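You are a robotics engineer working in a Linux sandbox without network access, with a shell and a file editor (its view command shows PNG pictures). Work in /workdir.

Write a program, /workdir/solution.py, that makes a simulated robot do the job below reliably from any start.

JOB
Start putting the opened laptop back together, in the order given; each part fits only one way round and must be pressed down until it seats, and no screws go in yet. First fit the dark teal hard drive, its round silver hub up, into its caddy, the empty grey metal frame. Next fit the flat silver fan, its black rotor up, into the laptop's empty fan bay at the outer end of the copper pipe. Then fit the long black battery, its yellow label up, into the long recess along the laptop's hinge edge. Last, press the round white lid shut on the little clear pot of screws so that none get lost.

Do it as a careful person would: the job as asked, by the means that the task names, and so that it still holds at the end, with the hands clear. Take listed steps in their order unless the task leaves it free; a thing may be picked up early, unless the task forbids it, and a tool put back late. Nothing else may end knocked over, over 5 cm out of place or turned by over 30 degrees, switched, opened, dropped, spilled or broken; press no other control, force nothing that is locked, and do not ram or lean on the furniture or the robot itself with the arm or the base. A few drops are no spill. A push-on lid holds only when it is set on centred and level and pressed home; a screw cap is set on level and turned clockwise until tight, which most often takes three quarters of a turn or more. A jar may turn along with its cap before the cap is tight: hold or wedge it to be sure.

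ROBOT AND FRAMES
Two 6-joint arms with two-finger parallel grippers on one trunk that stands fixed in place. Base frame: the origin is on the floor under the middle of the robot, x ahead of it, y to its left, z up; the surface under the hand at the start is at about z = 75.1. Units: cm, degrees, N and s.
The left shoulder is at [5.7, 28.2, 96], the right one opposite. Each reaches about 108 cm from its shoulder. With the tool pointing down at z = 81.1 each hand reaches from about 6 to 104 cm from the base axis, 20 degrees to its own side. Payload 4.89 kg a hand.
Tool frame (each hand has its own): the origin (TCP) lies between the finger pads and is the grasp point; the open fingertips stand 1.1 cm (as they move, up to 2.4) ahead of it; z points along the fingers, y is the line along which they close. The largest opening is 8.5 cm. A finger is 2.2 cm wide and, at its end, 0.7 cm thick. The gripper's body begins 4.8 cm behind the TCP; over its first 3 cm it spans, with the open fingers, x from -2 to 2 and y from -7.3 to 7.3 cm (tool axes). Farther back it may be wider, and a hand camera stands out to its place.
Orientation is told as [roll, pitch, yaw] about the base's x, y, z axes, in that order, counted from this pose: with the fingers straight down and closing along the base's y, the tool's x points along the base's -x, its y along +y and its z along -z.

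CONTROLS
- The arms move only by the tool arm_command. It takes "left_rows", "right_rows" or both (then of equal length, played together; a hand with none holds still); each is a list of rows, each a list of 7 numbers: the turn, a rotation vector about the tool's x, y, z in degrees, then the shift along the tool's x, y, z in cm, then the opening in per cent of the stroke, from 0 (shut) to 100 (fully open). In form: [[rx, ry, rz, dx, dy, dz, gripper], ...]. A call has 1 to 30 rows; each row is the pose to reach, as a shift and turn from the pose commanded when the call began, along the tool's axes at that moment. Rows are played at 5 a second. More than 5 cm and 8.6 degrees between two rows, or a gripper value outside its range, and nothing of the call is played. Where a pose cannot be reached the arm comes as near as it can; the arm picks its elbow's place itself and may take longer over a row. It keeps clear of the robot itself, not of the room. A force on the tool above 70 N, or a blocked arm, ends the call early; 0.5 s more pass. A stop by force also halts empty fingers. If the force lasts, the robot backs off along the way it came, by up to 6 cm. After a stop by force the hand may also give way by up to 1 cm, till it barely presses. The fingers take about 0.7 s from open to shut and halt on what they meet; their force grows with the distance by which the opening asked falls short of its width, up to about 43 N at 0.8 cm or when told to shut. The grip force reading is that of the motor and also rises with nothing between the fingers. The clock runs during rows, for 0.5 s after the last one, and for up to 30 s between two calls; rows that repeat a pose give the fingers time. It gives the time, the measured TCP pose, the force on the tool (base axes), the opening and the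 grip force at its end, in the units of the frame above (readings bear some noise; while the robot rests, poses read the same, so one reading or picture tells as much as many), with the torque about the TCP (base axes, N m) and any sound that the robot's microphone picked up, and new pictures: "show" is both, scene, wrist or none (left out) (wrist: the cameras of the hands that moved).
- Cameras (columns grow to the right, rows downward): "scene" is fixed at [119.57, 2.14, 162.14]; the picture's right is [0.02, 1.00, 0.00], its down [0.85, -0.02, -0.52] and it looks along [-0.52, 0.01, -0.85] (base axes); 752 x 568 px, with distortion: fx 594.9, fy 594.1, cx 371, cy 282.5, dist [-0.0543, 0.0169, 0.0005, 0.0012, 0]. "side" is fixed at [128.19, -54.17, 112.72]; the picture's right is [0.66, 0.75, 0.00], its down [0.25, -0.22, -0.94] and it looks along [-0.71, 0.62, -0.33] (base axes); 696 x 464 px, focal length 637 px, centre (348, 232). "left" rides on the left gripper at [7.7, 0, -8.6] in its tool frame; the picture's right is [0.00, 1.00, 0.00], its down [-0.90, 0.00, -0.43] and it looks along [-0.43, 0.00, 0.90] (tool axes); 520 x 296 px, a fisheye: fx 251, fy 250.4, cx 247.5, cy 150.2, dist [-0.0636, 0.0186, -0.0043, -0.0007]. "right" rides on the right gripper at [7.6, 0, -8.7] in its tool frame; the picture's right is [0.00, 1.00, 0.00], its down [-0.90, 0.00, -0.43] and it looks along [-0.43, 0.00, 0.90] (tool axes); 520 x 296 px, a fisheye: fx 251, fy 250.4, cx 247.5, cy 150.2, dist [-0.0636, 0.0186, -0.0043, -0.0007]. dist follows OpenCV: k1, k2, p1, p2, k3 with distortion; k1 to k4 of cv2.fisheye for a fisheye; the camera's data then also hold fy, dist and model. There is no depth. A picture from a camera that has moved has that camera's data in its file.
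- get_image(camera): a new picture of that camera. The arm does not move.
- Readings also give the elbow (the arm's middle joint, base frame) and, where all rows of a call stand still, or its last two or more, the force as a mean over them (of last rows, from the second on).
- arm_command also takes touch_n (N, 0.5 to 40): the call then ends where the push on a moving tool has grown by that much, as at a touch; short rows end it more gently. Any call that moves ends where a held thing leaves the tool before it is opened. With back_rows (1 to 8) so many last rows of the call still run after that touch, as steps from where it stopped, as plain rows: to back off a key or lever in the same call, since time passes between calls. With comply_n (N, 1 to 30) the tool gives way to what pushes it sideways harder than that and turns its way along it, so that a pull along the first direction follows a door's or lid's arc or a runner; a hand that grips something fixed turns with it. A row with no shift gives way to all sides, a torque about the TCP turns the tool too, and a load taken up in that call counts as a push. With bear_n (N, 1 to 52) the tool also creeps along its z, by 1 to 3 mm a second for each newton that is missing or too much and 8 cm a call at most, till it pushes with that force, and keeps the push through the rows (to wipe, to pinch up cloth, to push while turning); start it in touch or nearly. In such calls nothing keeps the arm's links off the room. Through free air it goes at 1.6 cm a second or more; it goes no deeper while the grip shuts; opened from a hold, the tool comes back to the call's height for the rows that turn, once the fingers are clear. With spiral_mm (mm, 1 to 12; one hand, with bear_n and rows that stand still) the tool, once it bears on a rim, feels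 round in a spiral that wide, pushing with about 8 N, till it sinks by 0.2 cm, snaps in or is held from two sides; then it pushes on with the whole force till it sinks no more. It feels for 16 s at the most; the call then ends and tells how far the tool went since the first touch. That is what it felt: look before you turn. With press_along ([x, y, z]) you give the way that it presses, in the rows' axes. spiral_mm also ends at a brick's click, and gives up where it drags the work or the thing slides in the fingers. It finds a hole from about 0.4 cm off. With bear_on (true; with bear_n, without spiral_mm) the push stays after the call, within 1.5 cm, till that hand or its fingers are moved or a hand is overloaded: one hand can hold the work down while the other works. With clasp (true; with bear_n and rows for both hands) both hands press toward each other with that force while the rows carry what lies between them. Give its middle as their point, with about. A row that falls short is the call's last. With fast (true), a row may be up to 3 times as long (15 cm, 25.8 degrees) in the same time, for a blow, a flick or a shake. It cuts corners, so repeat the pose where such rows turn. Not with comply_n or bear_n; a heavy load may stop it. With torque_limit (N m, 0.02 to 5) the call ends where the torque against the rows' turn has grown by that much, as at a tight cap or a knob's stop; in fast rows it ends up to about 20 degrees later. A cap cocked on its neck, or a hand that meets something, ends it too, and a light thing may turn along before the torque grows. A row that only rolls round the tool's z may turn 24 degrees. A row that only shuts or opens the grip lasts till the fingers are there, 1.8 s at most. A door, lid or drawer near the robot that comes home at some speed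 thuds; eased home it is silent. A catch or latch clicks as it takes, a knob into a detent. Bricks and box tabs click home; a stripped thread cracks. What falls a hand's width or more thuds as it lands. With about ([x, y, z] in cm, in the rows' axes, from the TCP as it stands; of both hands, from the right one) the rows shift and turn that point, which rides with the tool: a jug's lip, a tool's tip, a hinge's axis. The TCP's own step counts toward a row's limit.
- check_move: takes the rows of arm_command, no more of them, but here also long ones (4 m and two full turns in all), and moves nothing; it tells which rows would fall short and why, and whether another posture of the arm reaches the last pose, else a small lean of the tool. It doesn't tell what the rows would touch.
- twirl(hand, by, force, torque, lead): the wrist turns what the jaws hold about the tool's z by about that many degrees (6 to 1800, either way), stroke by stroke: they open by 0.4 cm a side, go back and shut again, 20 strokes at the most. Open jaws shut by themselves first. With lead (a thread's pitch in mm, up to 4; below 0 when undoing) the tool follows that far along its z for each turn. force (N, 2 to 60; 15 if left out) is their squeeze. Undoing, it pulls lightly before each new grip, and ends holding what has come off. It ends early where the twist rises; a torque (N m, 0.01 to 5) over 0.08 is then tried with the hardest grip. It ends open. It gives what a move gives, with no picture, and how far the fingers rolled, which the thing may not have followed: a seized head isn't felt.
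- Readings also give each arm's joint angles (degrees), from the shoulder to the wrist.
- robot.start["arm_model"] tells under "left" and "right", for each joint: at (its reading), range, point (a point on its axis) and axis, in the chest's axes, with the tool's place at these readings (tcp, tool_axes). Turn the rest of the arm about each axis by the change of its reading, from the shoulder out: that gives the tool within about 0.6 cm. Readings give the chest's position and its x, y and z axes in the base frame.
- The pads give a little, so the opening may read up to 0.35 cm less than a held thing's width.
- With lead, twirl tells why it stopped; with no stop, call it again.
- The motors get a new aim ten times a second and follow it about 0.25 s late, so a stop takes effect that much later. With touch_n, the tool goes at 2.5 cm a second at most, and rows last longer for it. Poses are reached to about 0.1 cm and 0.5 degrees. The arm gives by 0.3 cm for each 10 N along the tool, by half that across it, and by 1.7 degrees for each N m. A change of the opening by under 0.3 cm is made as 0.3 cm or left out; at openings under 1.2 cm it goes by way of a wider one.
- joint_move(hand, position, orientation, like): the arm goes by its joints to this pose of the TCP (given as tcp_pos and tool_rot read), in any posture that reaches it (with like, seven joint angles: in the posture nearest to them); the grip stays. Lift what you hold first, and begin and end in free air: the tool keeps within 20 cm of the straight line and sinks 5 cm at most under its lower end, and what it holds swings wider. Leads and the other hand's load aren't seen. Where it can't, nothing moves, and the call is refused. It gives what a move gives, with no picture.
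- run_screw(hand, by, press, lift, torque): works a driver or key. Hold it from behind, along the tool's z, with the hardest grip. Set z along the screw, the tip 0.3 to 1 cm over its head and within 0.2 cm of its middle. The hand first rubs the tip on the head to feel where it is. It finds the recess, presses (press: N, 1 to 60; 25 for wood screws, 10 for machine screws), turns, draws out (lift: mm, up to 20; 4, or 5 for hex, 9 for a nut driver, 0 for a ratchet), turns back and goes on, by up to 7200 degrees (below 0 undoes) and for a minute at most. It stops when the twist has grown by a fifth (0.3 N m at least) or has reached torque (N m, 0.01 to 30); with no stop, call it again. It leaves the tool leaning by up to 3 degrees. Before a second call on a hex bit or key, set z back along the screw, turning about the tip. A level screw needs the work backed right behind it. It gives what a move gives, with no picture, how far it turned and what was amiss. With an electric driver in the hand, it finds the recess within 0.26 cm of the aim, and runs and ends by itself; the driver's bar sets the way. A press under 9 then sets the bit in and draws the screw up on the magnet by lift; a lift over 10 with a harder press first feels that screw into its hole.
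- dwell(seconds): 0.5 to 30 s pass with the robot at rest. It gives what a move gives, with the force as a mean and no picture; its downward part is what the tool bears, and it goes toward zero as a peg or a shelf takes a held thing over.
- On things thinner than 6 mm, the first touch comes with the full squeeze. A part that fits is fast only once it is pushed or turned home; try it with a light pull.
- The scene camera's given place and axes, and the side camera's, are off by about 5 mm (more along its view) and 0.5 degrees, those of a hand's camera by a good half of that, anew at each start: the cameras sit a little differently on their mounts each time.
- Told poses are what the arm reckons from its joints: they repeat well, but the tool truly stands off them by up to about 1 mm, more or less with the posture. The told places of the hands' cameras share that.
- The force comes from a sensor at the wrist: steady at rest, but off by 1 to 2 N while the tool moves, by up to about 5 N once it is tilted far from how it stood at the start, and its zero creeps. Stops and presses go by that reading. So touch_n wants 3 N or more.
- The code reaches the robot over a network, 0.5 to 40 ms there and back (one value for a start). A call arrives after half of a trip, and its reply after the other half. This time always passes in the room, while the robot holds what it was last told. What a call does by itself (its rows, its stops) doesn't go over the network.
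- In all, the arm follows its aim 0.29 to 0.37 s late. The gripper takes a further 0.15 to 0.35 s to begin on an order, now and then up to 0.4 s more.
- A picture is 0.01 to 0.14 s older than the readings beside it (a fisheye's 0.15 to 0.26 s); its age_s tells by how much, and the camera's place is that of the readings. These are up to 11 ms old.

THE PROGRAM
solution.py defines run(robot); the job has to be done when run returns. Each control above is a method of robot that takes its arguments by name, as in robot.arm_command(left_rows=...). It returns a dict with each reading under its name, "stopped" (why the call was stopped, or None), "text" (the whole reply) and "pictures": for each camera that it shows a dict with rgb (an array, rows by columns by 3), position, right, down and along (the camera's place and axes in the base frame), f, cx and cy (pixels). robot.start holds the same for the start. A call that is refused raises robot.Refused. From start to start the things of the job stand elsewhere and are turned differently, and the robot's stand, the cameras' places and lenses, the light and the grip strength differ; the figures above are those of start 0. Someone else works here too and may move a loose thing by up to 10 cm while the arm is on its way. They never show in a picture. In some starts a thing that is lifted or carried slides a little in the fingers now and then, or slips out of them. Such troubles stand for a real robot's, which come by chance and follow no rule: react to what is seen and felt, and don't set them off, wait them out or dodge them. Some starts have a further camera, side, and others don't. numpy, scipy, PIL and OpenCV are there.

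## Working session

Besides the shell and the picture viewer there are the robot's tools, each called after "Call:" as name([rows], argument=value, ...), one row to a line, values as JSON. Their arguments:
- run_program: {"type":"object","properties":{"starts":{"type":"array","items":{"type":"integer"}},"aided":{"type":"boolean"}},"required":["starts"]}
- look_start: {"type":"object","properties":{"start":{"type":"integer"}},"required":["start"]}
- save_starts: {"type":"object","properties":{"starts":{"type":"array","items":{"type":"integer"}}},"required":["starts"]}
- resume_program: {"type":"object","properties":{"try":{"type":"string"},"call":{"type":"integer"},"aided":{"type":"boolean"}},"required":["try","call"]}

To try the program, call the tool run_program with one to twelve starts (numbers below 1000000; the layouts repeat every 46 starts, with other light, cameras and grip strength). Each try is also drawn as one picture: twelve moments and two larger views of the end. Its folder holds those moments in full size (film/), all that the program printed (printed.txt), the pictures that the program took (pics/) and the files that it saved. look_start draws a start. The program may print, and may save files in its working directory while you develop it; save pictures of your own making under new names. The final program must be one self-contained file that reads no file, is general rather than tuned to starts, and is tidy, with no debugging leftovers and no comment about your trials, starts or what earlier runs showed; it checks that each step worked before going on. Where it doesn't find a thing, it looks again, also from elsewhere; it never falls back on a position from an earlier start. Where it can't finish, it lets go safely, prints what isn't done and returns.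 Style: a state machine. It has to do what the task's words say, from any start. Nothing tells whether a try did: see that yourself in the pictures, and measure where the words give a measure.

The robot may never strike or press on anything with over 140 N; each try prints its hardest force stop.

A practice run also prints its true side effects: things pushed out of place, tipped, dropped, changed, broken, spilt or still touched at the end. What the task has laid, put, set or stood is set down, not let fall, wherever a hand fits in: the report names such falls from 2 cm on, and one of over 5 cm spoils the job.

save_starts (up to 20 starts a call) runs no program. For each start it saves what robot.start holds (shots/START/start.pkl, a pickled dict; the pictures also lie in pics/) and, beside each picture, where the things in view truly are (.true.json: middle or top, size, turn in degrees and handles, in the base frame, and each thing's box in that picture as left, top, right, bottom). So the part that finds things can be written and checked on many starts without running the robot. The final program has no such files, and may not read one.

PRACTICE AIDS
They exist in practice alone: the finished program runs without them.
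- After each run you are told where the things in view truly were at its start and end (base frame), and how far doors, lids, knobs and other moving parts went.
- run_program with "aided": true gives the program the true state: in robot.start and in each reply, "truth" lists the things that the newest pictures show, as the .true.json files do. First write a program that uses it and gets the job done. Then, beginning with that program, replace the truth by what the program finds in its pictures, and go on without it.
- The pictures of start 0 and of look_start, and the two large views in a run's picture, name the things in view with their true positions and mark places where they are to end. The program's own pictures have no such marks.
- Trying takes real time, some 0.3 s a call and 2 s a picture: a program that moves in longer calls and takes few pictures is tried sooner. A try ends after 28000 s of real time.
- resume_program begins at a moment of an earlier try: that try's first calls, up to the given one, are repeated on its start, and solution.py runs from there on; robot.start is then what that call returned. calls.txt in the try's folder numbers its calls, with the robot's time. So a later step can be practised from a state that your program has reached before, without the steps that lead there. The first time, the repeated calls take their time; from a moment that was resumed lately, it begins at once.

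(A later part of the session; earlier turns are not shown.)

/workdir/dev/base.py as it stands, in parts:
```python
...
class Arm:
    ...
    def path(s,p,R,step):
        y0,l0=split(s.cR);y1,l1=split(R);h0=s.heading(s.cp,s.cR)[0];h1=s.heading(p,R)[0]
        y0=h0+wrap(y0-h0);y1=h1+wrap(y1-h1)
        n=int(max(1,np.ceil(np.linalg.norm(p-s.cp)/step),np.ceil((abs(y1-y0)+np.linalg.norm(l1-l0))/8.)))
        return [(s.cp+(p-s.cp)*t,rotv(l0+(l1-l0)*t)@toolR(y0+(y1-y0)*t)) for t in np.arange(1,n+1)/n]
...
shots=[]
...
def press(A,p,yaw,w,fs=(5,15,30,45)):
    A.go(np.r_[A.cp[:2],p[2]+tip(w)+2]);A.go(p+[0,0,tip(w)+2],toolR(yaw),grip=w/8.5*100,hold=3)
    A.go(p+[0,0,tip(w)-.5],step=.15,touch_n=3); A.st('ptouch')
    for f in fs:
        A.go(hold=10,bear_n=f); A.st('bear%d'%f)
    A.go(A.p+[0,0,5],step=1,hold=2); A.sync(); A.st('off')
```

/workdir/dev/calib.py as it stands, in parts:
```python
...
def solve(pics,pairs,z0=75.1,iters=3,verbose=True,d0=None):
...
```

View /workdir/tmp/b.png

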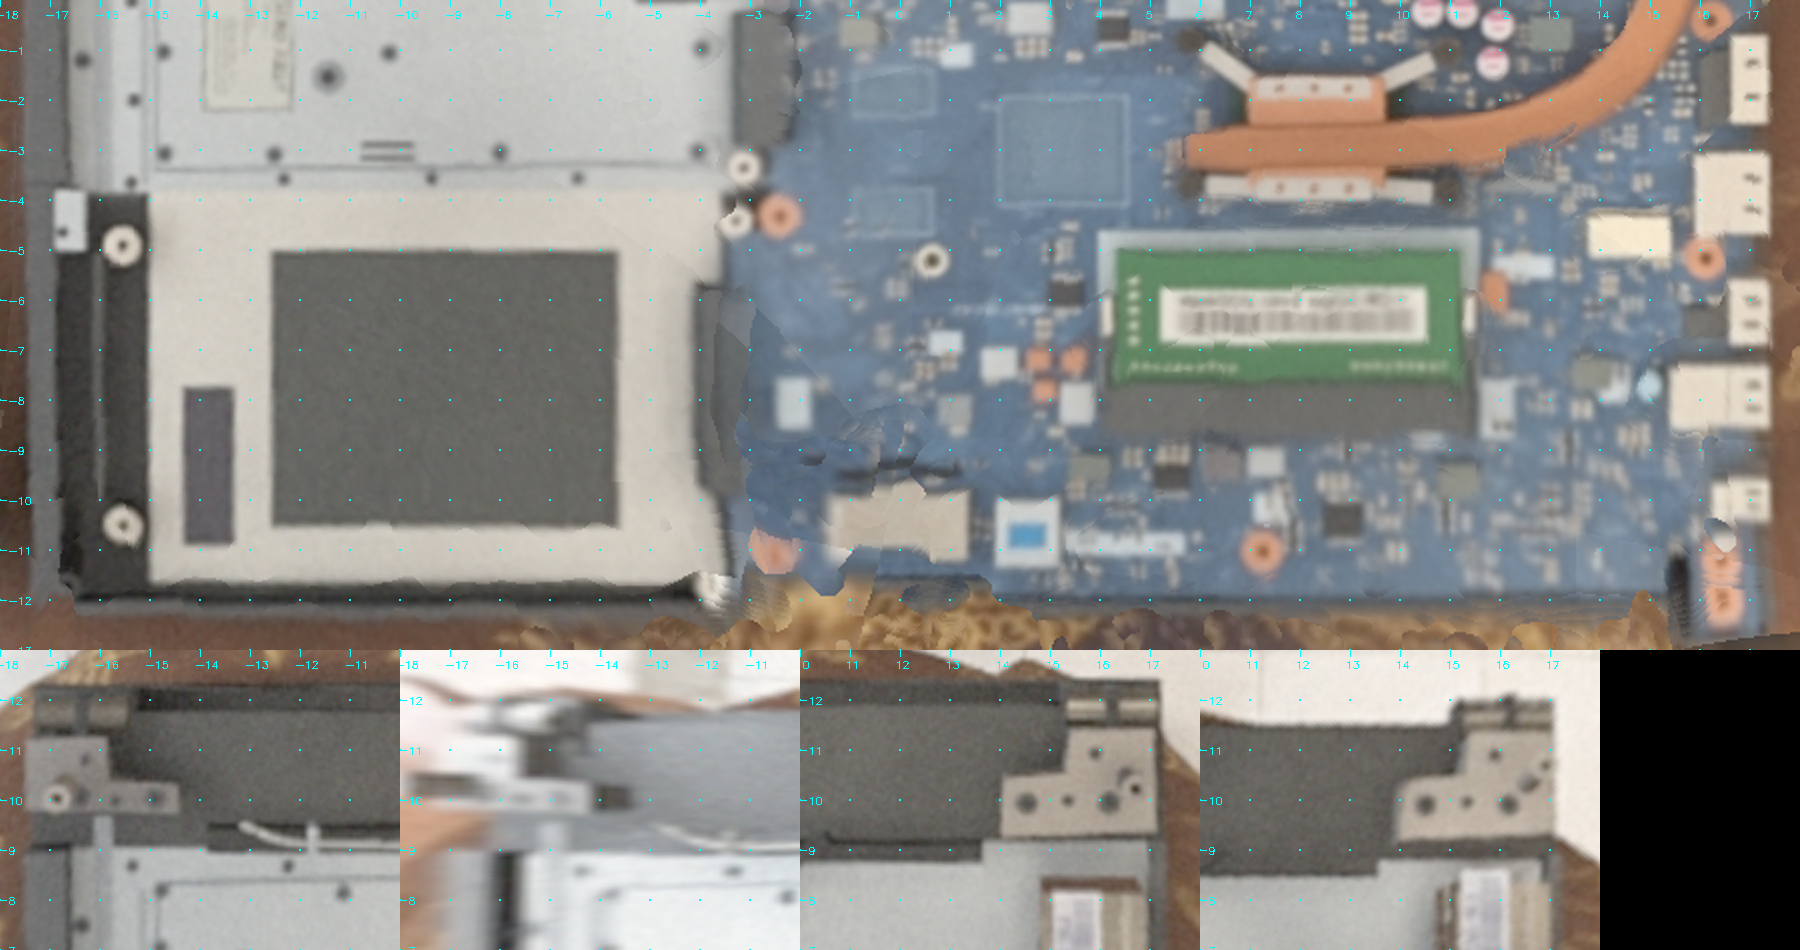

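```bash
cd /workdir; mkdir -p src; cat > src/a_head.py <<'E'
"""Put the hard drive, the fan and the battery back in place and shut the pot of screws.

Every thing is known by a small drawing of its top side. A drawing is searched for in a
picture, then fitted to the picture's edges, which gives the thing's pose. A state machine
takes each part through the same states: find, pick, carry, set down, inspect and press.
Units are cm, degrees and N; poses are in the robot's base frame.
"""
from dataclasses import dataclass, field
from itertools import product

import cv2
import numpy as np
from scipy.ndimage import gaussian_filter1d
from scipy.spatial.transform import Rotation

UP = np.array([0.0, 0.0, 1.0])
TABLE_Z = 75.1


# ------------------------------------------------------------------ geometry

def wrap(angle):
    return (angle + 180.0) % 360.0 - 180.0


def turn(vector):
    return Rotation.from_rotvec(vector, degrees=True).as_matrix()


def along(angle):
    return np.array([np.cos(np.radians(angle)), np.sin(np.radians(angle)), 0.0])


class Pose:
    """A place p and the axes R (as columns) of a frame."""

    def __init__(self, p, R):
        self.p, self.R = np.array(p, float), np.array(R, float)

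    @staticmethod
    def flat(x, y, z=0.0, yaw=0.0):
        return Pose([x, y, z], turn(UP * yaw))

    def __matmul__(self, other):
        return Pose(self.p + self.R @ other.p, self.R @ other.R)

    def __call__(self, points):
        return np.asarray(points, float) @ self.R.T + self.p

    def inverse(self):
        return Pose(-self.R.T @ self.p, self.R.T)

    def moved(self, shift):
        return Pose(self.p + shift, self.R)

    def raised(self, height):
        return self.moved(UP * height)

    def at_height(self, z):
        return self.raised(z - self.p[2])

    def nudged(self, step):
        """The pose shifted by step[:3] and turned by step[3:], both along its own axes."""
        return self @ Pose(step[:3], turn(step[3:]))

    @property
    def yaw(self):
        return float(np.degrees(np.arctan2(self.R[1, 0] - self.R[0, 1], self.R[0, 0] + self.R[1, 1])))

    @property
    def tilt(self):
        return float(np.degrees(np.arccos(min(1.0, abs(self.R[2, 2])))))

    def levelled(self):
        return Pose.flat(*self.p, self.yaw)


def apart(a, b):
    """The level distance between two poses."""
    return float(np.linalg.norm((a.p - b.p)[:2]))

E
cat > src/b_draw.py <<'E'

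# ------------------------------------------------------------------ drawings of the things

CLOTH, BLACK, DARK, GREY = (95, 60, 44), (28, 28, 26), (52, 52, 48), (95, 95, 92)
STEEL, PALE, WHITE = (140, 138, 132), (170, 172, 168), (205, 203, 198)
TEAL, BLUE, SKY, GREEN = (32, 72, 70), (58, 80, 105), (65, 115, 165), (48, 96, 52)
GOLD, YELLOW, COPPER = (150, 122, 60), (212, 188, 55), (172, 105, 65)


def box(x0, x1, y0, y1):
    return [(x0, y0), (x1, y0), (x1, y1), (x0, y1)]


def disc(x, y, radius):
    return [(x + radius * np.cos(a), y + radius * np.sin(a)) for a in np.radians(np.arange(0, 360, 7.5))]


class Drawing:
    """A thing's top side as patches (colour, height, outline), painted in their order.

    The edges of patches with a height are used for fitting; those with None only give the look.
    """
    GRAIN = 0.02

    def __init__(self, name, top, patches, round_=False, pitch=0.2):
        self.name, self.top, self.round = name, top, round_
        corners = np.concatenate([outline for _, _, outline in patches])
        self.low, self.high = corners.min(0), corners.max(0)
        self.hull = cv2.convexHull(corners.astype(np.float32))[:, 0]
        self.origin = self.low - 1.5
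        width, height = np.ceil((self.high + 1.5 - self.origin) / self.GRAIN).astype(int)
        self.paint = np.full((height, width, 3), CLOTH, np.uint8)
        self.cover = np.zeros((height, width), np.uint8)
        for colour, _, outline in patches:
            outline = [np.round(self.pixels(outline) * 16).astype(np.int32)]
            cv2.fillPoly(self.paint, outline, colour, shift=4)
            cv2.fillPoly(self.cover, outline, 255, shift=4)
        samples = np.concatenate([self.trace(z, outline, pitch, k)
                                  for k, (_, z, outline) in enumerate(patches) if z is not None])
        sides = [self.colours(samples[:, :2] + d * samples[:, 3:5]) for d in (-0.04, 0.04)]
        samples = samples[np.abs(sides[0] - sides[1]).max(1) > 15]
        self.points, self.normals, self.patch = samples[:, :3], samples[:, 3:6], samples[:, 6].astype(int)

    @staticmethod
    def trace(z, outline, pitch, number):
        """Points along an outline, with their normals and the patch's number."""
        loop = np.array(list(outline) + [outline[0]], float)
        run = np.r_[0, np.cumsum(np.linalg.norm(np.diff(loop, axis=0), axis=1))]
        count = max(8, int(run[-1] / pitch))
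        spots = (np.arange(count) + 0.5) * run[-1] / count
        before, at, after = (np.c_[np.interp(s, run, loop[:, 0]), np.interp(s, run, loop[:, 1])]
                             for s in ((spots + d) % run[-1] for d in (-0.07, 0, 0.07)))
        chord = after - before
        length = np.linalg.norm(chord, axis=1)
        rows = np.c_[at, np.full(count, z), chord[:, 1] / length, -chord[:, 0] / length,
                     np.zeros(count), np.full(count, number)]
        return rows[length > 0.135]

    def pixels(self, points):
        return (np.asarray(points) - self.origin) / self.GRAIN

    def colours(self, points):
        return sample(self.paint, self.pixels(points))

    def template(self, yaw, grain):
        """The colours and the weights of the drawing turned by yaw, centred on its origin."""
        frame = Pose.flat(0, 0, 0, yaw)
        half = np.ceil((np.abs(self.hull @ frame.R[:2, :2].T).max(0) + 0.6) / grain).astype(int)
        fine = [(np.arange((2 * h + 1) * 3) - 3 * h - 1) * grain / 3 for h in half]
        spots = self.pixels(np.dstack(np.meshgrid(*fine)) @ frame.R[:2, :2])
        colour, cover = (cv2.resize(sample(layer, spots), tuple(2 * half + 1), interpolation=cv2.INTER_AREA)
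                         for layer in (self.paint, self.cover))
        rim = cv2.dilate(cover, cv2.getStructuringElement(cv2.MORPH_ELLIPSE, (2 * int(0.55 / grain) + 1,) * 2))
        return cv2.GaussianBlur(colour, (0, 0), 0.7), (rim > 20).astype(np.float32), half


def sample(image, pixels):
    """The image's values at the given (column, row) places, of any shape."""
    pixels = np.asarray(pixels, np.float32)
    grid = pixels.reshape(len(pixels), -1, 2)
    values = cv2.remap(image, grid, None, cv2.INTER_LINEAR, borderMode=cv2.BORDER_REPLICATE)
    return values.reshape(pixels.shape[:-1] + image.shape[2:]).astype(np.float32)

E
cat > dev/models0.py <<'E'
B=lambda *a:('box',list(a)); D=lambda *a:('disc',list(a)); Pl=lambda *a:('poly',[v for p in a for v in p])
RAW={
'DRIVE':[('DARK',None,B(-5,5,-3.5,3.5)),('GOLD',None,B(-5,-4.55,-2.05,2.25)),
 ('TEAL',.68,Pl((-4.5,-3.3),(1.2,-3.3),(2.2,-2.4),(2.2,2.7),(1.5,3.3),(-4.5,3.3))),
 ('PALE',.68,D(-.4,0,1.15)),('GOLD',None,D(-.4,0,.97)),('PALE',None,D(-.4,0,.45)),
 ('STEEL',.7,D(-3.6,3.09,.32)),('STEEL',.7,D(-3.6,-3.09,.32)),('STEEL',.7,D(4.06,3.09,.32)),('STEEL',.7,D(4.06,-3.09,.32)),
 ('PALE',.68,B(-2.55,-1.98,-2.32,-1.25)),('PALE',.62,B(2.75,3.65,1.15,2.05)),('PALE',.62,D(2.55,.5,.24)),('PALE',.62,D(4.15,1,.24)),('PALE',.62,D(3.55,-2,.24))],
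'CADDY':[('DARK',None,B(-5,4.8,-3.55,3.55)),('CLOTH',.05,B(-4.25,3.65,-2.8,2.85)),('GREY',None,B(4.1,4.8,-3.55,3.55)),
 ('STEEL',.55,B(4.72,4.85,-3.5,3.5)),('STEEL',.55,B(4.8,5.8,2.5,3.15)),('STEEL',.55,B(4.8,5.8,-3.1,-2.45)),('STEEL',.55,D(5.85,2.83,.37)),('STEEL',.55,D(5.85,-2.78,.37)),
 ('STEEL',.85,B(-6.05,4.9,3.53,3.66)),('STEEL',.85,B(-6.05,4.9,-3.63,-3.5)),('STEEL',.85,D(-6.05,3.32,.35)),('STEEL',.85,D(-6.05,-3.28,.35)),
 ('DARK',.55,D(5.85,2.83,.12)),('DARK',.55,D(5.85,-2.78,.12)),('DARK',.85,D(-6.05,3.32,.12)),('DARK',.85,D(-6.05,-3.28,.12))],
'FAN':[('PALE',.7,Pl((-3.48,-3.1),(.5,-3.0),(1.5,-2.75),(2.3,-2.25),(2.85,-1.6),(3.2,-.8),(3.33,.2),(3.15,1.3),(2.75,2.3),(2.1,3.15),(1.3,3.75),(.4,4.05),(-.6,4.18),(-3.48,4.05))),
 ('WHITE',None,B(-3.6,-2.65,-.4,3.2)),('BLACK',.7,D(0,0,1.98)),('DARK',None,D(0,0,1.15))],
'BATTERY':[('DARK',None,Pl((-14.35,-1.15),(-5.2,-1.15),(-5.2,-1.7),(14.35,-1.55),(14.35,1.7),(-14.35,1.7))),
 ('YELLOW',1.,B(-5.15,4.85,-1.7,-.42)),('WHITE',1.,B(4.85,9.6,-1.7,-.42))],
'POT':[('STEEL',1.7,D(0,0,1.68)),('CLOTH',1.7,D(0,0,1.55)),('DARK',None,D(0,0,.9))],
'LID':[('WHITE',.7,D(0,0,1.87))],
'LAPTOP':[('DARK',None,B(-17.45,17.45,-12.3,12.2)),('PALE',None,B(-16.7,17,-3.8,8.65)),('PALE',None,B(-16.7,-5,8.5,8.9)),('PALE',None,B(-15,-3.6,-11.6,-3.7)),('BLUE',None,B(-3,17.3,-12,1)),
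 ('DARK',1.1,B(-12.55,-5.65,-10.5,-5.05)),('DARK',1.1,B(-14.35,-13.35,-10.9,-7.75)),
 ('DARK',None,B(-2,.4,6.1,8.3)),('DARK',None,B(2.7,6.6,6.15,8.3)),('DARK',None,B(6,8.2,1.2,3)),
 ('DARK',1.1,B(9.8,13.65,8.62,9.6)),('DARK',1.05,B(-13.5,-5.2,8.9,9.6)),
 ('WHITE',1.6,B(-1.55,.35,6.8,7.65)),('GREEN',None,B(3.65,5.85,1,3.9)),('WHITE',1.7,B(3.7,5.8,1.6,3.3)),('SKY',1.5,B(.35,3.15,1.15,1.8)),
 ('STEEL',1.5,Pl((14.03,9.25),(17.1,9.25),(17.1,11.4),(15.3,11.4),(15.3,10.5),(14.03,10.5))),('DARK',1.5,D(14.53,9.95,.2)),('DARK',1.5,D(16.18,9.95,.2)),
 ('GREY',1.5,Pl((-17.4,9.7),(-14.42,9.7),(-14.42,10.3),(-15.8,10.3),(-15.8,11.2),(-17.4,11.2))),
 ('STEEL',None,B(15.9,16.9,1.2,8.3)),
 ('COPPER',2.,Pl((5.7,-3.35),(11.3,-3.35),(12.8,-3.05),(14.2,-2.3),(15.2,-1.2),(15.75,0),(15.9,1.2),(15.9,4.75),(14.98,4.75),(14.98,1),(14.8,-.1),(14.3,-1),(13.3,-1.85),(12,-2.35),(10.5,-2.5),(5.7,-2.65))),
 ('DARK',2.,B(14.98,15.9,1.42,2.)),('WHITE',2.,B(14.95,15.9,4.75,8.4)),('YELLOW',1.8,B(16.05,17.4,.35,1.1)),
 ('WHITE',1.7,D(10.55,-.25,.3)),('WHITE',1.7,D(11.25,-.25,.3)),('WHITE',1.7,D(11.95,-.5,.3)),('WHITE',1.7,D(11.85,-1.27,.3)),('WHITE',1.65,B(9.62,10.2,0,1)),
 ('COPPER',1.85,B(6.95,9.7,-2.55,-1.5)),('GREEN',None,B(4.3,11.2,-7.65,-5)),('WHITE',1.65,B(5.2,10.55,-6.85,-5.75)),
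 ('WHITE',1.55,B(13.8,15.4,-5.15,-4.35)),('WHITE',1.75,B(15.9,17.4,-4.7,-3.05)),('WHITE',1.75,B(15.4,17.4,-8.55,-7.3)),('WHITE',1.5,B(1.9,3.2,-11.3,-10)),
 ('DARK',1.05,D(-15.43,8.5,.13)),('DARK',1.05,D(-12.22,8.5,.13)),('DARK',1.05,D(-9.25,8.5,.13)),('DARK',1.05,D(-6.37,8.55,.13)),('DARK',1.05,D(-11.07,7.93,.14)),('DARK',1.05,D(-7.4,7.93,.14)),
 ('DARK',1.05,D(-7.42,4.93,.14)),('DARK',1.05,D(-10.32,2.93,.14)),('DARK',1.05,D(-6.3,2.97,.14)),('DARK',1.05,D(-11.02,.97,.14)),('DARK',1.05,D(-6.98,1,.14)),('DARK',1.05,D(-15.37,3,.13)),
 ('GREY',1.05,B(-5.3,-3.85,5.68,6.28)),('GREY',1.05,B(-5.3,-3.85,0,.55)),
 ]}
META={'DRIVE':('hard drive',.7,False,.2),'CADDY':('caddy',.5,False,.25),'FAN':('fan',.7,False,.2),'BATTERY':('battery',1.,False,.2),'POT':('pot',1.7,True,.15),'LID':('lid',.7,True,.15),'LAPTOP':('laptop',1.4,False,.25)}
E
cat > src/d_see.py <<'E'

# ------------------------------------------------------------------ seeing

LYING = (5.0, 5.0, 0.0, 0.0, 0.0, 30.0)      # how far a pose may differ from the guess: shifts, turns
LOOSE = (2.0, 2.0, 0.4, 5.0, 5.0, 20.0)
MOUNT_PLAY = (0.4, 0.4, 0.4, 0.4, 0.4, 0.4)


class View:
    """A picture with its camera. A hand camera's view also knows the hand, which hides things."""

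    def __init__(self, picture, mount=None, tool=None, opening=None):
        self.data, self.tool, self.opening = picture, tool, opening
        self.rgb = np.asarray(picture["rgb"], np.float32)
        axes = np.array([picture[name] for name in ("right", "down", "along")], float).T
        self.told = Pose(picture["position"], Rotation.from_matrix(axes).as_matrix())
        self.camera = self.told if mount is None else self.told.nudged(mount)
        self.screens = []

    def project(self, points, camera=None):
        x, y, z = np.moveaxis((camera or self.camera).inverse()(points), -1, 0)
        k = self.data.get("dist")
        if self.data.get("model") == "fisheye":
            radius = np.hypot(x, y) + 1e-9
            angle = np.minimum(np.arctan2(radius, z), 1.35)
            scale = angle * np.polyval([k[3], k[2], k[1], k[0], 1], angle ** 2) / radius
            x, y = x * scale, y * scale
        else:
            x, y = np.clip(x / np.maximum(z, 1e-3), -1.5, 1.5), np.clip(y / np.maximum(z, 1e-3), -1.5, 1.5)
            if k is not None:
                r2 = x * x + y * y
                gain = np.polyval([k[4], k[1], k[0], 1], r2)
                x, y = (x * gain + 2 * k[2] * x * y + k[3] * (r2 + 2 * x * x),
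                        y * gain + 2 * k[3] * x * y + k[2] * (r2 + 2 * y * y))
        return np.stack([self.data["f"] * x + self.data["cx"],
                         self.data.get("fy", self.data["f"]) * y + self.data["cy"]], -1)

    def shows(self, points):
        """Which points lie in the picture and are hidden neither by the hand nor by a screen."""
        pixels = self.project(points)
        shown = ((pixels > 3) & (pixels < np.array(self.rgb.shape[1::-1]) - 4)).all(-1)
        if self.tool is not None:
            shown &= np.linalg.norm(pixels - [self.data["cx"], self.data["cy"]], axis=-1) < 215
            eye, ends = (self.tool.inverse()(p) for p in (self.camera.p, points))
            for x in (1.3, 0.0, -1.3):
                share = (eye[0] - x) / np.maximum(eye[0] - ends[..., 0], 1e-3)
                _, y, z = np.moveaxis(eye + (ends - eye) * share[..., None], -1, 0)
                behind = tip_reach(self.opening) + 0.25 - z
                beside = np.abs(y) - self.opening / 2
                finger = (beside > -0.2 - 1.2 * np.maximum(behind - 3.5, 0)) & (beside < 1.2 + 0.9 * behind)
                shown &= ~((share < 1.03) & (behind > 0) & (finger | (z < -3.6)))
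        for drawing, pose in self.screens:
            eye, ends = (pose.inverse()(p) for p in (self.camera.p, points))
            for z in (0.0, drawing.top):
                share = (eye[2] - z) / np.maximum(eye[2] - ends[..., 2], 1e-3)
                spot = (eye + (ends - eye) * share[..., None])[..., :2]
                inside = (np.linalg.norm(spot, axis=-1) < drawing.high[0] + 0.1 if drawing.round else
                          ((spot > drawing.low - 0.05) & (spot < drawing.high + 0.05)).all(-1))
                shown &= ~(inside & (share < 1.0))
        return shown

    def from_above(self, area, z, grain):
        """The picture laid flat on a plane, rows along y; its known part; the first cell's place."""
        xs, ys = (np.arange(low, high, grain) for low, high in area)
        points = np.dstack(np.meshgrid(xs, ys) + (np.full((len(ys), len(xs)), z),))
        blur = 0.4 * grain * self.data["f"] / (1.2 * (self.camera.p[2] - z))
        return (sample(cv2.GaussianBlur(self.rgb, (0, 0), blur), self.project(points)),
                self.shows(points), points[0, 0])


def tones(rgb):
    """Brightness and two colour differences, in which light and colour cast are mere offsets."""
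    r, g, b = np.moveaxis(np.log(rgb + 12.0), -1, 0)
    return np.dstack([(r + g + b) / 3, 2.5 * (r - g), 1.5 * (g - b)]).astype(np.float32)


def search(drawing, view, area, z, count=4):
    """The likeliest poses of a thing that lies at height z, with their likeness."""
    size = np.max(drawing.high - drawing.low)
    grain = float(np.clip(size / 45, 0.11, 0.3 if drawing is BATTERY else 0.55))
    area = [(low - size / 2, high + size / 2) for low, high in area]
    rgb, known, corner = view.from_above(area, z + drawing.top, grain)
    if known.sum() < 50:
        return []
    image = tones(rgb)
    image = (image - np.median(image[known], 0)) * known[..., None]
    energy = (image ** 2).sum(2)
    best, best_yaw = np.zeros(known.shape, np.float32), np.zeros(known.shape)
    for yaw in [0] if drawing.round else np.arange(-180, 180, 4 if drawing is BATTERY else 7.5):
        colours, weight, half = drawing.template(yaw, grain)
        weight /= weight.sum()
        pattern = tones(colours)
        pattern -= np.tensordot(weight, pattern, 2)
        spread = np.sum(weight[..., None] * pattern ** 2)

        def summed(layer, kernel):
            return cv2.filter2D(layer, -1, kernel, borderType=cv2.BORDER_CONSTANT)

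        match = sum(summed(image[..., c], weight * pattern[..., c]) for c in range(3))
        variance = summed(energy, weight) - (summed(image, weight) ** 2).sum(2)
        likeness = match / np.sqrt(spread * (np.maximum(variance, 0) + 0.1 * spread))
        best_yaw[likeness > best] = yaw
        best = np.maximum(best, likeness)
    found = []
    for _ in range(count):
        _, likeness, _, (column, row) = cv2.minMaxLoc(best)
        if likeness < 0.3:
            break
        found.append((likeness, Pose.flat(corner[0] + column * grain, corner[1] + row * grain, z,
                                          best_yaw[row, column])))
        cv2.circle(best, (column, row), int(max(2.0, size / 4) / grain), 0, -1)
    return found


def match_edges(drawing, pose, view, reach):
    """For each edge point in view: where the picture shows it, within reach pixels across the edge.

    Gives the points' numbers, their places and normals in the picture, and how alike they look.
    """
    numbers = np.flatnonzero(view.shows(pose(drawing.points)))
    if len(numbers) == 0:
        return numbers, np.zeros((0, 2)), np.zeros((0, 2)), np.zeros(0)
    points, normals = drawing.points[numbers], drawing.normals[numbers]
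    at = view.project(pose(points))
    across, tangent = ((view.project(pose(points + 0.01 * d)) - at) / 0.01 for d in (normals, np.cross(UP, normals)))
    tangent /= np.linalg.norm(tangent, axis=1, keepdims=True) + 1e-9
    normal = tangent[:, ::-1] * [1, -1]
    scale = np.sum(across * normal, 1)
    normal *= np.sign(scale)[:, None]
    steps = np.arange(-24, 25) / 6 / np.maximum(np.abs(scale), 1.0)[:, None]
    expected = drawing.colours(points[:, None, :2] + steps[..., None] * normals[:, None, :2])
    expected = gaussian_filter1d(expected, 5.0, axis=1, order=1, mode="nearest")[:, 9:40:3] * 6
    offsets = np.arange(-2 * reach - 8, 2 * reach + 9) / 2
    line = at[:, None] + offsets[:, None] * normal[:, None]
    seen = sum(sample(view.rgb, line + side * tangent[:, None]) for side in (-1, 0, 1)) / 3
    seen = gaussian_filter1d(seen, 0.8, axis=1, order=1, mode="nearest")[:, 2:-2] * 2
    windows = np.lib.stride_tricks.sliding_window_view(seen, expected.shape[1], axis=1)
    wanted = np.sum(expected ** 2, (1, 2))[:, None] + 1e-6
    overlap = np.einsum("nsck,nkc->ns", windows, expected)
    likeness = overlap / np.sqrt(wanted * (np.sum(windows ** 2, (2, 3)) + 0.02 * wanted + 6))
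    merit = np.maximum(likeness, 0) ** 2 * np.minimum(overlap / wanted, 0.6) * (1 - 0.3 * np.linspace(-1, 1, likeness.shape[1]) ** 2)
    peak = (overlap[:, 1:-1] >= overlap[:, :-2]) & (overlap[:, 1:-1] >= overlap[:, 2:])
    rows, k = np.arange(len(at)), np.argmax(merit[:, 1:-1] * peak, 1) + 1
    before, top, after = (overlap[rows, k + d] for d in (-1, 0, 1))
    shift = (k + np.clip(0.5 * (after - before) / np.maximum(2 * top - before - after, 1e-6), -1, 1) - 2 * reach - 1) / 2
    return numbers, at + shift[:, None] * normal, normal, likeness[rows, k] * peak[rows, k - 1]


@dataclass
class Sighting:
    pose: Pose
    fit: float                  # the share of the edges in view that lie where the drawing has them
    shown: float                # the share of the drawing's edges that were in view
    mount: np.ndarray = None


def fit_drawing(drawing, guess, views, play=LYING, reaches=(12, 6, 3, 2), mount=None):
    """Fit a pose to the edges in the views; with a mount given, fit the camera's mount as well."""
    play = np.r_[play, MOUNT_PLAY if mount is not None else np.zeros(6)]
    play[5] *= not drawing.round
    free = np.flatnonzero(play)
    state = np.r_[np.zeros(6), np.zeros(6) if mount is None else mount]

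    def misfit(state):
        pose = guess.nudged(state[:6])
        return np.concatenate([
            np.sum((view.project(pose(drawing.points[numbers]), None if mount is None else view.told.nudged(state[6:]))
                    - at) * normal, 1) for view, (numbers, at, normal, _) in zip(views, matches)])

    for reach in reaches:
        if mount is not None:
            for view in views:
                view.camera = view.told.nudged(state[6:])
        matches = [match_edges(drawing, guess.nudged(state[:6]), view, reach) for view in views]
        likeness = np.concatenate([match[3] for match in matches])
        if len(likeness) < 12:
            return Sighting(guess, 0.0, 0.0, mount)
        errors = misfit(state)
        slopes = np.array([misfit(state + 0.01 * np.eye(12)[k]) - errors for k in free]).T / 0.01
        step = np.zeros(len(free))
        for width in np.geomspace(reach / 2, max(reach / 8, 0.4), 8):
            weights = np.clip((likeness - 0.4) / 0.5, 0, 1) ** 2 / (1 + ((errors + slopes @ step) / width) ** 2) ** 2
            step = -np.linalg.solve((slopes.T * weights) @ slopes + np.diag(play[free] ** -2.0),
                                    (slopes.T * weights) @ errors + state[free] / play[free] ** 2)
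        state[free] += step
    agreeing = (np.abs(misfit(state)) < 0.8) & (likeness > 0.6)
    shown = len(np.unique(np.concatenate([match[0] for match in matches]))) / len(drawing.points)
    return Sighting(guess.nudged(state[:6]), float(agreeing.mean()), shown, state[6:])


def tip_reach(opening):
    """How far the fingertips stand ahead of the TCP: they swing forward as the hand shuts."""
    return float(np.interp(opening, [0, 1.7, 3.0, 3.7, 4.7, 5.9, 7.0, 7.8, 8.5],
                           [2.36, 2.41, 2.32, 2.24, 2.10, 1.89, 1.61, 1.33, 1.07]))

E
cat > dev/refine.py <<'E'
import sys,copy,pickle; sys.path.insert(0,'dev')
for f in ('a_head','b_draw','d_see'): exec(open(f'src/{f}.py').read())
from models0 import RAW,META
from scipy.optimize import least_squares
def outline(s):
    k,v=s
    return box(*v) if k=='box' else disc(*v) if k=='disc' else [tuple(p) for p in np.reshape(v,(-1,2))]
def build(n,raw):
    m=META[n]; return Drawing(m[0],m[1],[(globals()[c],z,outline(s)) for c,z,s in raw],m[2],m[3])
def load(run,cal):
    S=pickle.load(open(f'runs/{run}/shots.pkl','rb')); dl,dr=pickle.load(open(cal,'rb'))
    return S,[View(s['pic'],dl if s['side']=='left' else dr,Pose(s['p'],s['R']),s.get('w',8.5)) for s in S]
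def refine(n,raw,pose,views,iters=3):
    raw=copy.deepcopy(raw); 
    for it in range(iters):
        d=build(n,raw)
        s=fit_drawing(d,pose,views,reaches=(5,3,2))
        base=s.pose
        ps=[fit_drawing(d,base,[v],play=(.03,.03,0,0,0,.03),reaches=(2,2)) for v in views]
        print(n,it,np.round(base.p,3),round(base.yaw,2),round(s.fit,2),[round(p.fit,2) for p in ps])
        print('   per view',' '.join('%.2f,%.2f'%tuple((p.pose.p-base.p)[:2]) for p in ps))
        M=[match_edges(d,p.pose,v,3) for p,v in zip(ps,views)]
        for k,(c,z,sh) in enumerate(raw):
            if z is None: continue
            obs=[]
            for p,v,(num,at,nor,lk) in zip(ps,views,M):
                m=(d.patch[num]==k)&(lk>.65)
                if m.any(): obs.append((p.pose,v,d.points[num[m]],d.normals[num[m]],at[m],nor[m]))
            if not obs: print('none',k); continue
            o0=np.array(outline(sh)); nxt=np.roll(o0,-1,0)
            def seg(P):
                e=nxt-o0; t=np.clip(((P[:,None,:2]-o0)*e).sum(2)/(e*e).sum(1),0,1); dd=np.linalg.norm(o0+t[...,None]*e-P[:,None,:2],axis=2); j=dd.argmin(1); return j,t[np.arange(len(P)),j]
            sg=[seg(o[2]) for o in obs]
            x0=np.r_[sh[1],z]
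            def res(x,pr=True):
                o=np.array(outline((sh[0],list(x[:-1])))); on=np.roll(o,-1,0); R=[]
                for (ps_,v,P,N,at,nor),(j,t) in zip(obs,sg):
                    Q=np.c_[o[j]+(on[j]-o[j])*t[:,None],np.full(len(j),x[-1])]
                    R.append(((v.project(ps_(Q))-at)*nor).sum(1))
                return np.concatenate(R+([(x-x0)*6] if pr else []))
            r=least_squares(res,x0,loss='cauchy',f_scale=.4)
            raw[k]=(c,float(r.x[-1]),(sh[0],[float(a) for a in r.x[:-1]]))
            if it==iters-1:
                e=res(r.x,False); tot=sum((d.patch[m[0]]==k).sum() for m in M)
                print('  ',k,c,round(r.x[-1],2),sh[0],np.round(r.x[:-1],2).tolist(),'ok %.2f med %.2f'%((abs(e)<.8).sum()/tot,np.median(abs(e))))
    return raw
if __name__=='__main__':
    S,V=load('007_start8','tmp/cal8.pkl')
    out={}
    for n,pose,ids in (('DRIVE',(74,17.9,75.1,0),range(6)),('CADDY',(69.7,-18.3,75.1,105),range(38,44)),('FAN',(86,15.85,75.1,-90),range(6,11)),
        ('BATTERY',(63.6,11.3,75.1,90),[0,2,3,4,5,13,14,15,16]),('POT',(55.3,-9,75.1,0),range(47,51)),('LID',(52,-18,75.1,0),range(52,55)),('LAPTOP',(44.6,13.3,75.1,91),list(range(19,31))+list(range(33,38)))):
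        out[n]=refine(n,RAW[n],Pose.flat(*pose),[V[i] for i in ids])
    pickle.dump(out,open('tmp/models1.pkl','wb'))
E
python3 dev/refine.py | grep -v '^[A-Z]* [01] ' | awk '!/per view/ || (++c%3==0)'
```

```text
DRIVE 2 [74.005 17.896 75.1  ] -0.27 0.85 [0.81, 0.87, 0.81, 0.94, 0.89, 0.81]
   per view -0.02,-0.01 -0.00,0.00 0.01,0.00 -0.00,-0.01 0.00,0.01 -0.00,0.00
   2 TEAL 0.66 poly [-4.52, -3.19, 1.24, -3.31, 2.19, -2.4, 2.2, 2.82, 1.59, 3.31, -4.51, 3.21] ok 0.65 med 0.17
   3 PALE 0.67 disc [-0.4, -0.0, 1.12] ok 0.98 med 0.14
   6 STEEL 0.7 disc [-3.6, 3.09, 0.31] ok 0.98 med 0.13
   7 STEEL 0.69 disc [-3.6, -3.08, 0.31] ok 1.00 med 0.14
   8 STEEL 0.72 disc [4.06, 3.08, 0.3] ok 1.00 med 0.13
   9 STEEL 0.71 disc [4.06, -3.09, 0.3] ok 1.00 med 0.11
   10 PALE 0.69 box [-2.54, -1.97, -2.33, -1.28] ok 1.00 med 0.15
   11 PALE 0.6 box [2.8, 3.61, 1.17, 2.02] ok 1.00 med 0.13
   12 PALE 0.59 disc [2.61, 0.49, 0.19] ok 1.00 med 0.07
   13 PALE 0.6 disc [4.21, 0.99, 0.19] ok 1.00 med 0.08
   14 PALE 0.59 disc [3.61, -2.01, 0.19] ok 1.00 med 0.09
none 12
none 13
none 14
none 15
none 12
none 13
none 14
none 15
CADDY 2 [ 69.684 -18.288  75.1  ] 105.08 0.9 [0.97, 0.91, 0.83, 0.96, 0.88, 0.99]
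   per view -0.01,0.01 0.03,-0.03 0.02,-0.00 -0.00,0.00 -0.01,0.03 -0.01,-0.02
   1 CLOTH 0.06 box [-4.2, 3.61, -2.78, 2.8] ok 0.78 med 0.15
   3 STEEL 0.45 box [4.75, 4.86, -3.5, 3.5] ok 0.95 med 0.11
   4 STEEL 0.51 box [4.8, 5.8, 2.49, 3.16] ok 1.00 med 0.11
   5 STEEL 0.53 box [4.8, 5.8, -3.14, -2.45] ok 0.98 med 0.14
   6 STEEL 0.49 disc [5.85, 2.82, 0.33] ok 1.00 med 0.13
   7 STEEL 0.48 disc [5.85, -2.82, 0.32] ok 0.96 med 0.17
   8 STEEL 0.87 box [-6.05, 4.9, 3.56, 3.66] ok 0.95 med 0.07
   9 STEEL 0.85 box [-6.05, 4.9, -3.63, -3.53] ok 0.99 med 0.06
   10 STEEL 0.87 disc [-6.01, 3.32, 0.31] ok 0.95 med 0.12
   11 STEEL 0.87 disc [-6.03, -3.25, 0.3] ok 0.98 med 0.19
none 12
none 13
none 14
none 15
FAN 2 [86.016 15.845 75.1  ] -90.39 0.99 [0.99, 0.99, 0.99, 0.99, 0.99]
   per view -0.00,0.00 0.01,-0.01 -0.01,0.00 0.02,-0.00 -0.01,0.01
   0 PALE 0.71 poly [-3.47, -3.1, 0.44, -3.0, 1.61, -2.72, 2.32, -2.26, 2.86, -1.63, 3.17, -0.84, 3.35, 0.23, 3.19, 1.29, 2.79, 2.36, 2.16, 3.19, 1.32, 3.8, 0.61, 4.04, -0.71, 4.21, -3.49, 4.06] ok 0.99 med 0.12
   2 BLACK 0.68 disc [-0.02, -0.02, 1.99] ok 1.00 med 0.10
BATTERY 2 [63.646 11.368 75.1  ] 89.69 0.95 [1.0, 1.0, 0.99, 1.0, 1.0, 1.0, 1.0, 1.0, 1.0]
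   per view -0.01,0.00 0.01,0.00 0.01,-0.01 0.01,0.01 0.01,0.01 0.05,-0.00 0.01,-0.01 -0.02,0.00 -0.01,-0.01
   1 YELLOW 0.98 box [-5.14, 4.84, -1.63, -0.43] ok 1.00 med 0.09
   2 WHITE 0.98 box [4.85, 9.59, -1.63, -0.43] ok 1.00 med 0.14
POT 2 [55.38  -9.029 75.1  ] 0.0 0.98 [0.99, 0.99, 0.99, 0.99]
   per view -0.01,0.01 -0.02,-0.00 0.01,-0.01 0.02,-0.00
   0 STEEL 1.65 disc [0.0, -0.0, 1.66] ok 0.99 med 0.13
   1 CLOTH 1.65 disc [-0.0, -0.0, 1.56] ok 0.99 med 0.13
LID 2 [ 52.017 -18.076  75.1  ] 0.0 0.87 [0.7, 0.92, 1.0]
   per view 0.01,0.01 -0.00,-0.01 -0.01,0.00
   0 WHITE 0.68 disc [0.0, -0.0, 1.86] ok 0.88 med 0.17
none 37
none 38
none 39
none 40
none 41
none 42
none 43
none 44
none 45
none 46
none 47
none 48
none 37
none 38
none 39
none 40
none 41
none 42
none 43
none 44
none 45
none 46
none 47
none 48
LAPTOP 2 [44.605 13.315 75.1  ] 90.97 0.76 [0.85, 0.66, 0.56, 0.56, 0.69, 0.68, 0.85, 0.77, 0.8, 0.76, 0.82, 0.76, 0.8, 0.89, 0.84, 0.75, 0.86]
   per view -0.00,0.00 0.02,-0.00 0.02,0.00 0.02,0.01 0.02,-0.00 0.01,0.00 -0.01,-0.01 -0.01,-0.02 -0.02,-0.01 -0.02,0.01 0.01,0.01 0.01,0.01 0.04,-0.02 0.01,-0.00 -0.03,0.02 -0.01,0.02 -0.00,-0.00
   5 DARK 1.04 box [-12.57, -5.64, -10.52, -4.99] ok 1.00 med 0.13
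   6 DARK 1.03 box [-14.34, -13.33, -10.91, -7.74] ok 1.00 med 0.10
   10 DARK 1.1 box [9.8, 13.65, 8.59, 9.6] ok 0.99 med 0.18
   11 DARK 0.96 box [-13.5, -5.2, 8.9, 9.6] ok 0.57 med 0.59
   12 WHITE 1.55 box [-1.54, 0.41, 6.86, 7.73] ok 0.90 med 0.23
   14 WHITE 1.66 box [3.65, 5.85, 1.6, 3.25] ok 0.97 med 0.22
   15 SKY 1.44 box [-0.07, 3.4, 1.4, 1.69] ok 0.14 med 0.18
   16 STEEL 1.43 poly [14.01, 9.25, 17.1, 9.36, 17.06, 11.39, 15.42, 11.38, 15.3, 10.52, 14.06, 10.41] ok 0.87 med 0.13
   17 DARK 1.46 disc [14.52, 9.92, 0.19] ok 1.00 med 0.10
   18 DARK 1.46 disc [16.18, 9.93, 0.19] ok 1.00 med 0.16
   19 GREY 1.47 poly [-17.52, 9.83, -14.38, 9.76, -14.45, 10.36, -15.83, 10.41, -15.88, 11.28, -17.52, 11.22] ok 0.82 med 0.25
   21 COPPER 1.92 poly [5.75, -3.25, 11.14, -3.19, 12.77, -2.8, 14.14, -2.13, 15.18, -1.11, 15.73, 0.03, 15.95, 1.24, 15.85, 4.78, 15.06, 4.79, 14.95, -0.33, 14.8, -0.04, 14.2, -0.9, 13.28, -1.63, 11.98, -2.17, 10.56, -2.37, 5.73, -2.59] ok 0.55 med 0.30
   22 DARK 2.03 box [14.88, 15.91, 1.42, 1.99] ok 0.83 med 0.16
   23 WHITE 2.05 box [14.95, 15.9, 4.76, 8.43] ok 0.94 med 0.16
   24 YELLOW 1.85 box [16.06, 17.41, 0.36, 1.06] ok 0.74 med 0.24
   25 WHITE 1.69 disc [10.54, -0.22, 0.3] ok 0.93 med 0.23
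   26 WHITE 1.69 disc [11.24, -0.23, 0.29] ok 0.90 med 0.16
   27 WHITE 1.72 disc [11.93, -0.49, 0.29] ok 0.95 med 0.21
   28 WHITE 1.69 disc [11.84, -1.25, 0.29] ok 0.96 med 0.17
   29 WHITE 1.56 box [9.62, 10.2, -0.0, 1.03] ok 0.95 med 0.17
   30 COPPER 1.78 box [6.96, 9.68, -2.55, -1.48] ok 0.20 med 0.26
   32 WHITE 1.66 box [5.19, 10.52, -6.86, -5.75] ok 1.00 med 0.18
   33 WHITE 1.56 box [13.77, 15.38, -5.1, -4.37] ok 0.94 med 0.20
   34 WHITE 1.73 box [15.86, 17.37, -4.67, -3.07] ok 1.00 med 0.16
   35 WHITE 1.74 box [15.38, 17.41, -8.56, -7.35] ok 1.00 med 0.12
   36 WHITE 1.51 box [1.89, 3.15, -11.35, -10.0] ok 0.93 med 0.26
none 37
none 38
none 39
none 40
none 41
none 42
none 43
none 44
none 45
none 46
none 47
none 48
   49 GREY 1.02 box [-5.37, -3.8, 5.65, 6.29] ok 0.95 med 0.29
   50 GREY 1.02 box [-5.37, -3.81, -0.06, 0.59] ok 0.94 med 0.26
```

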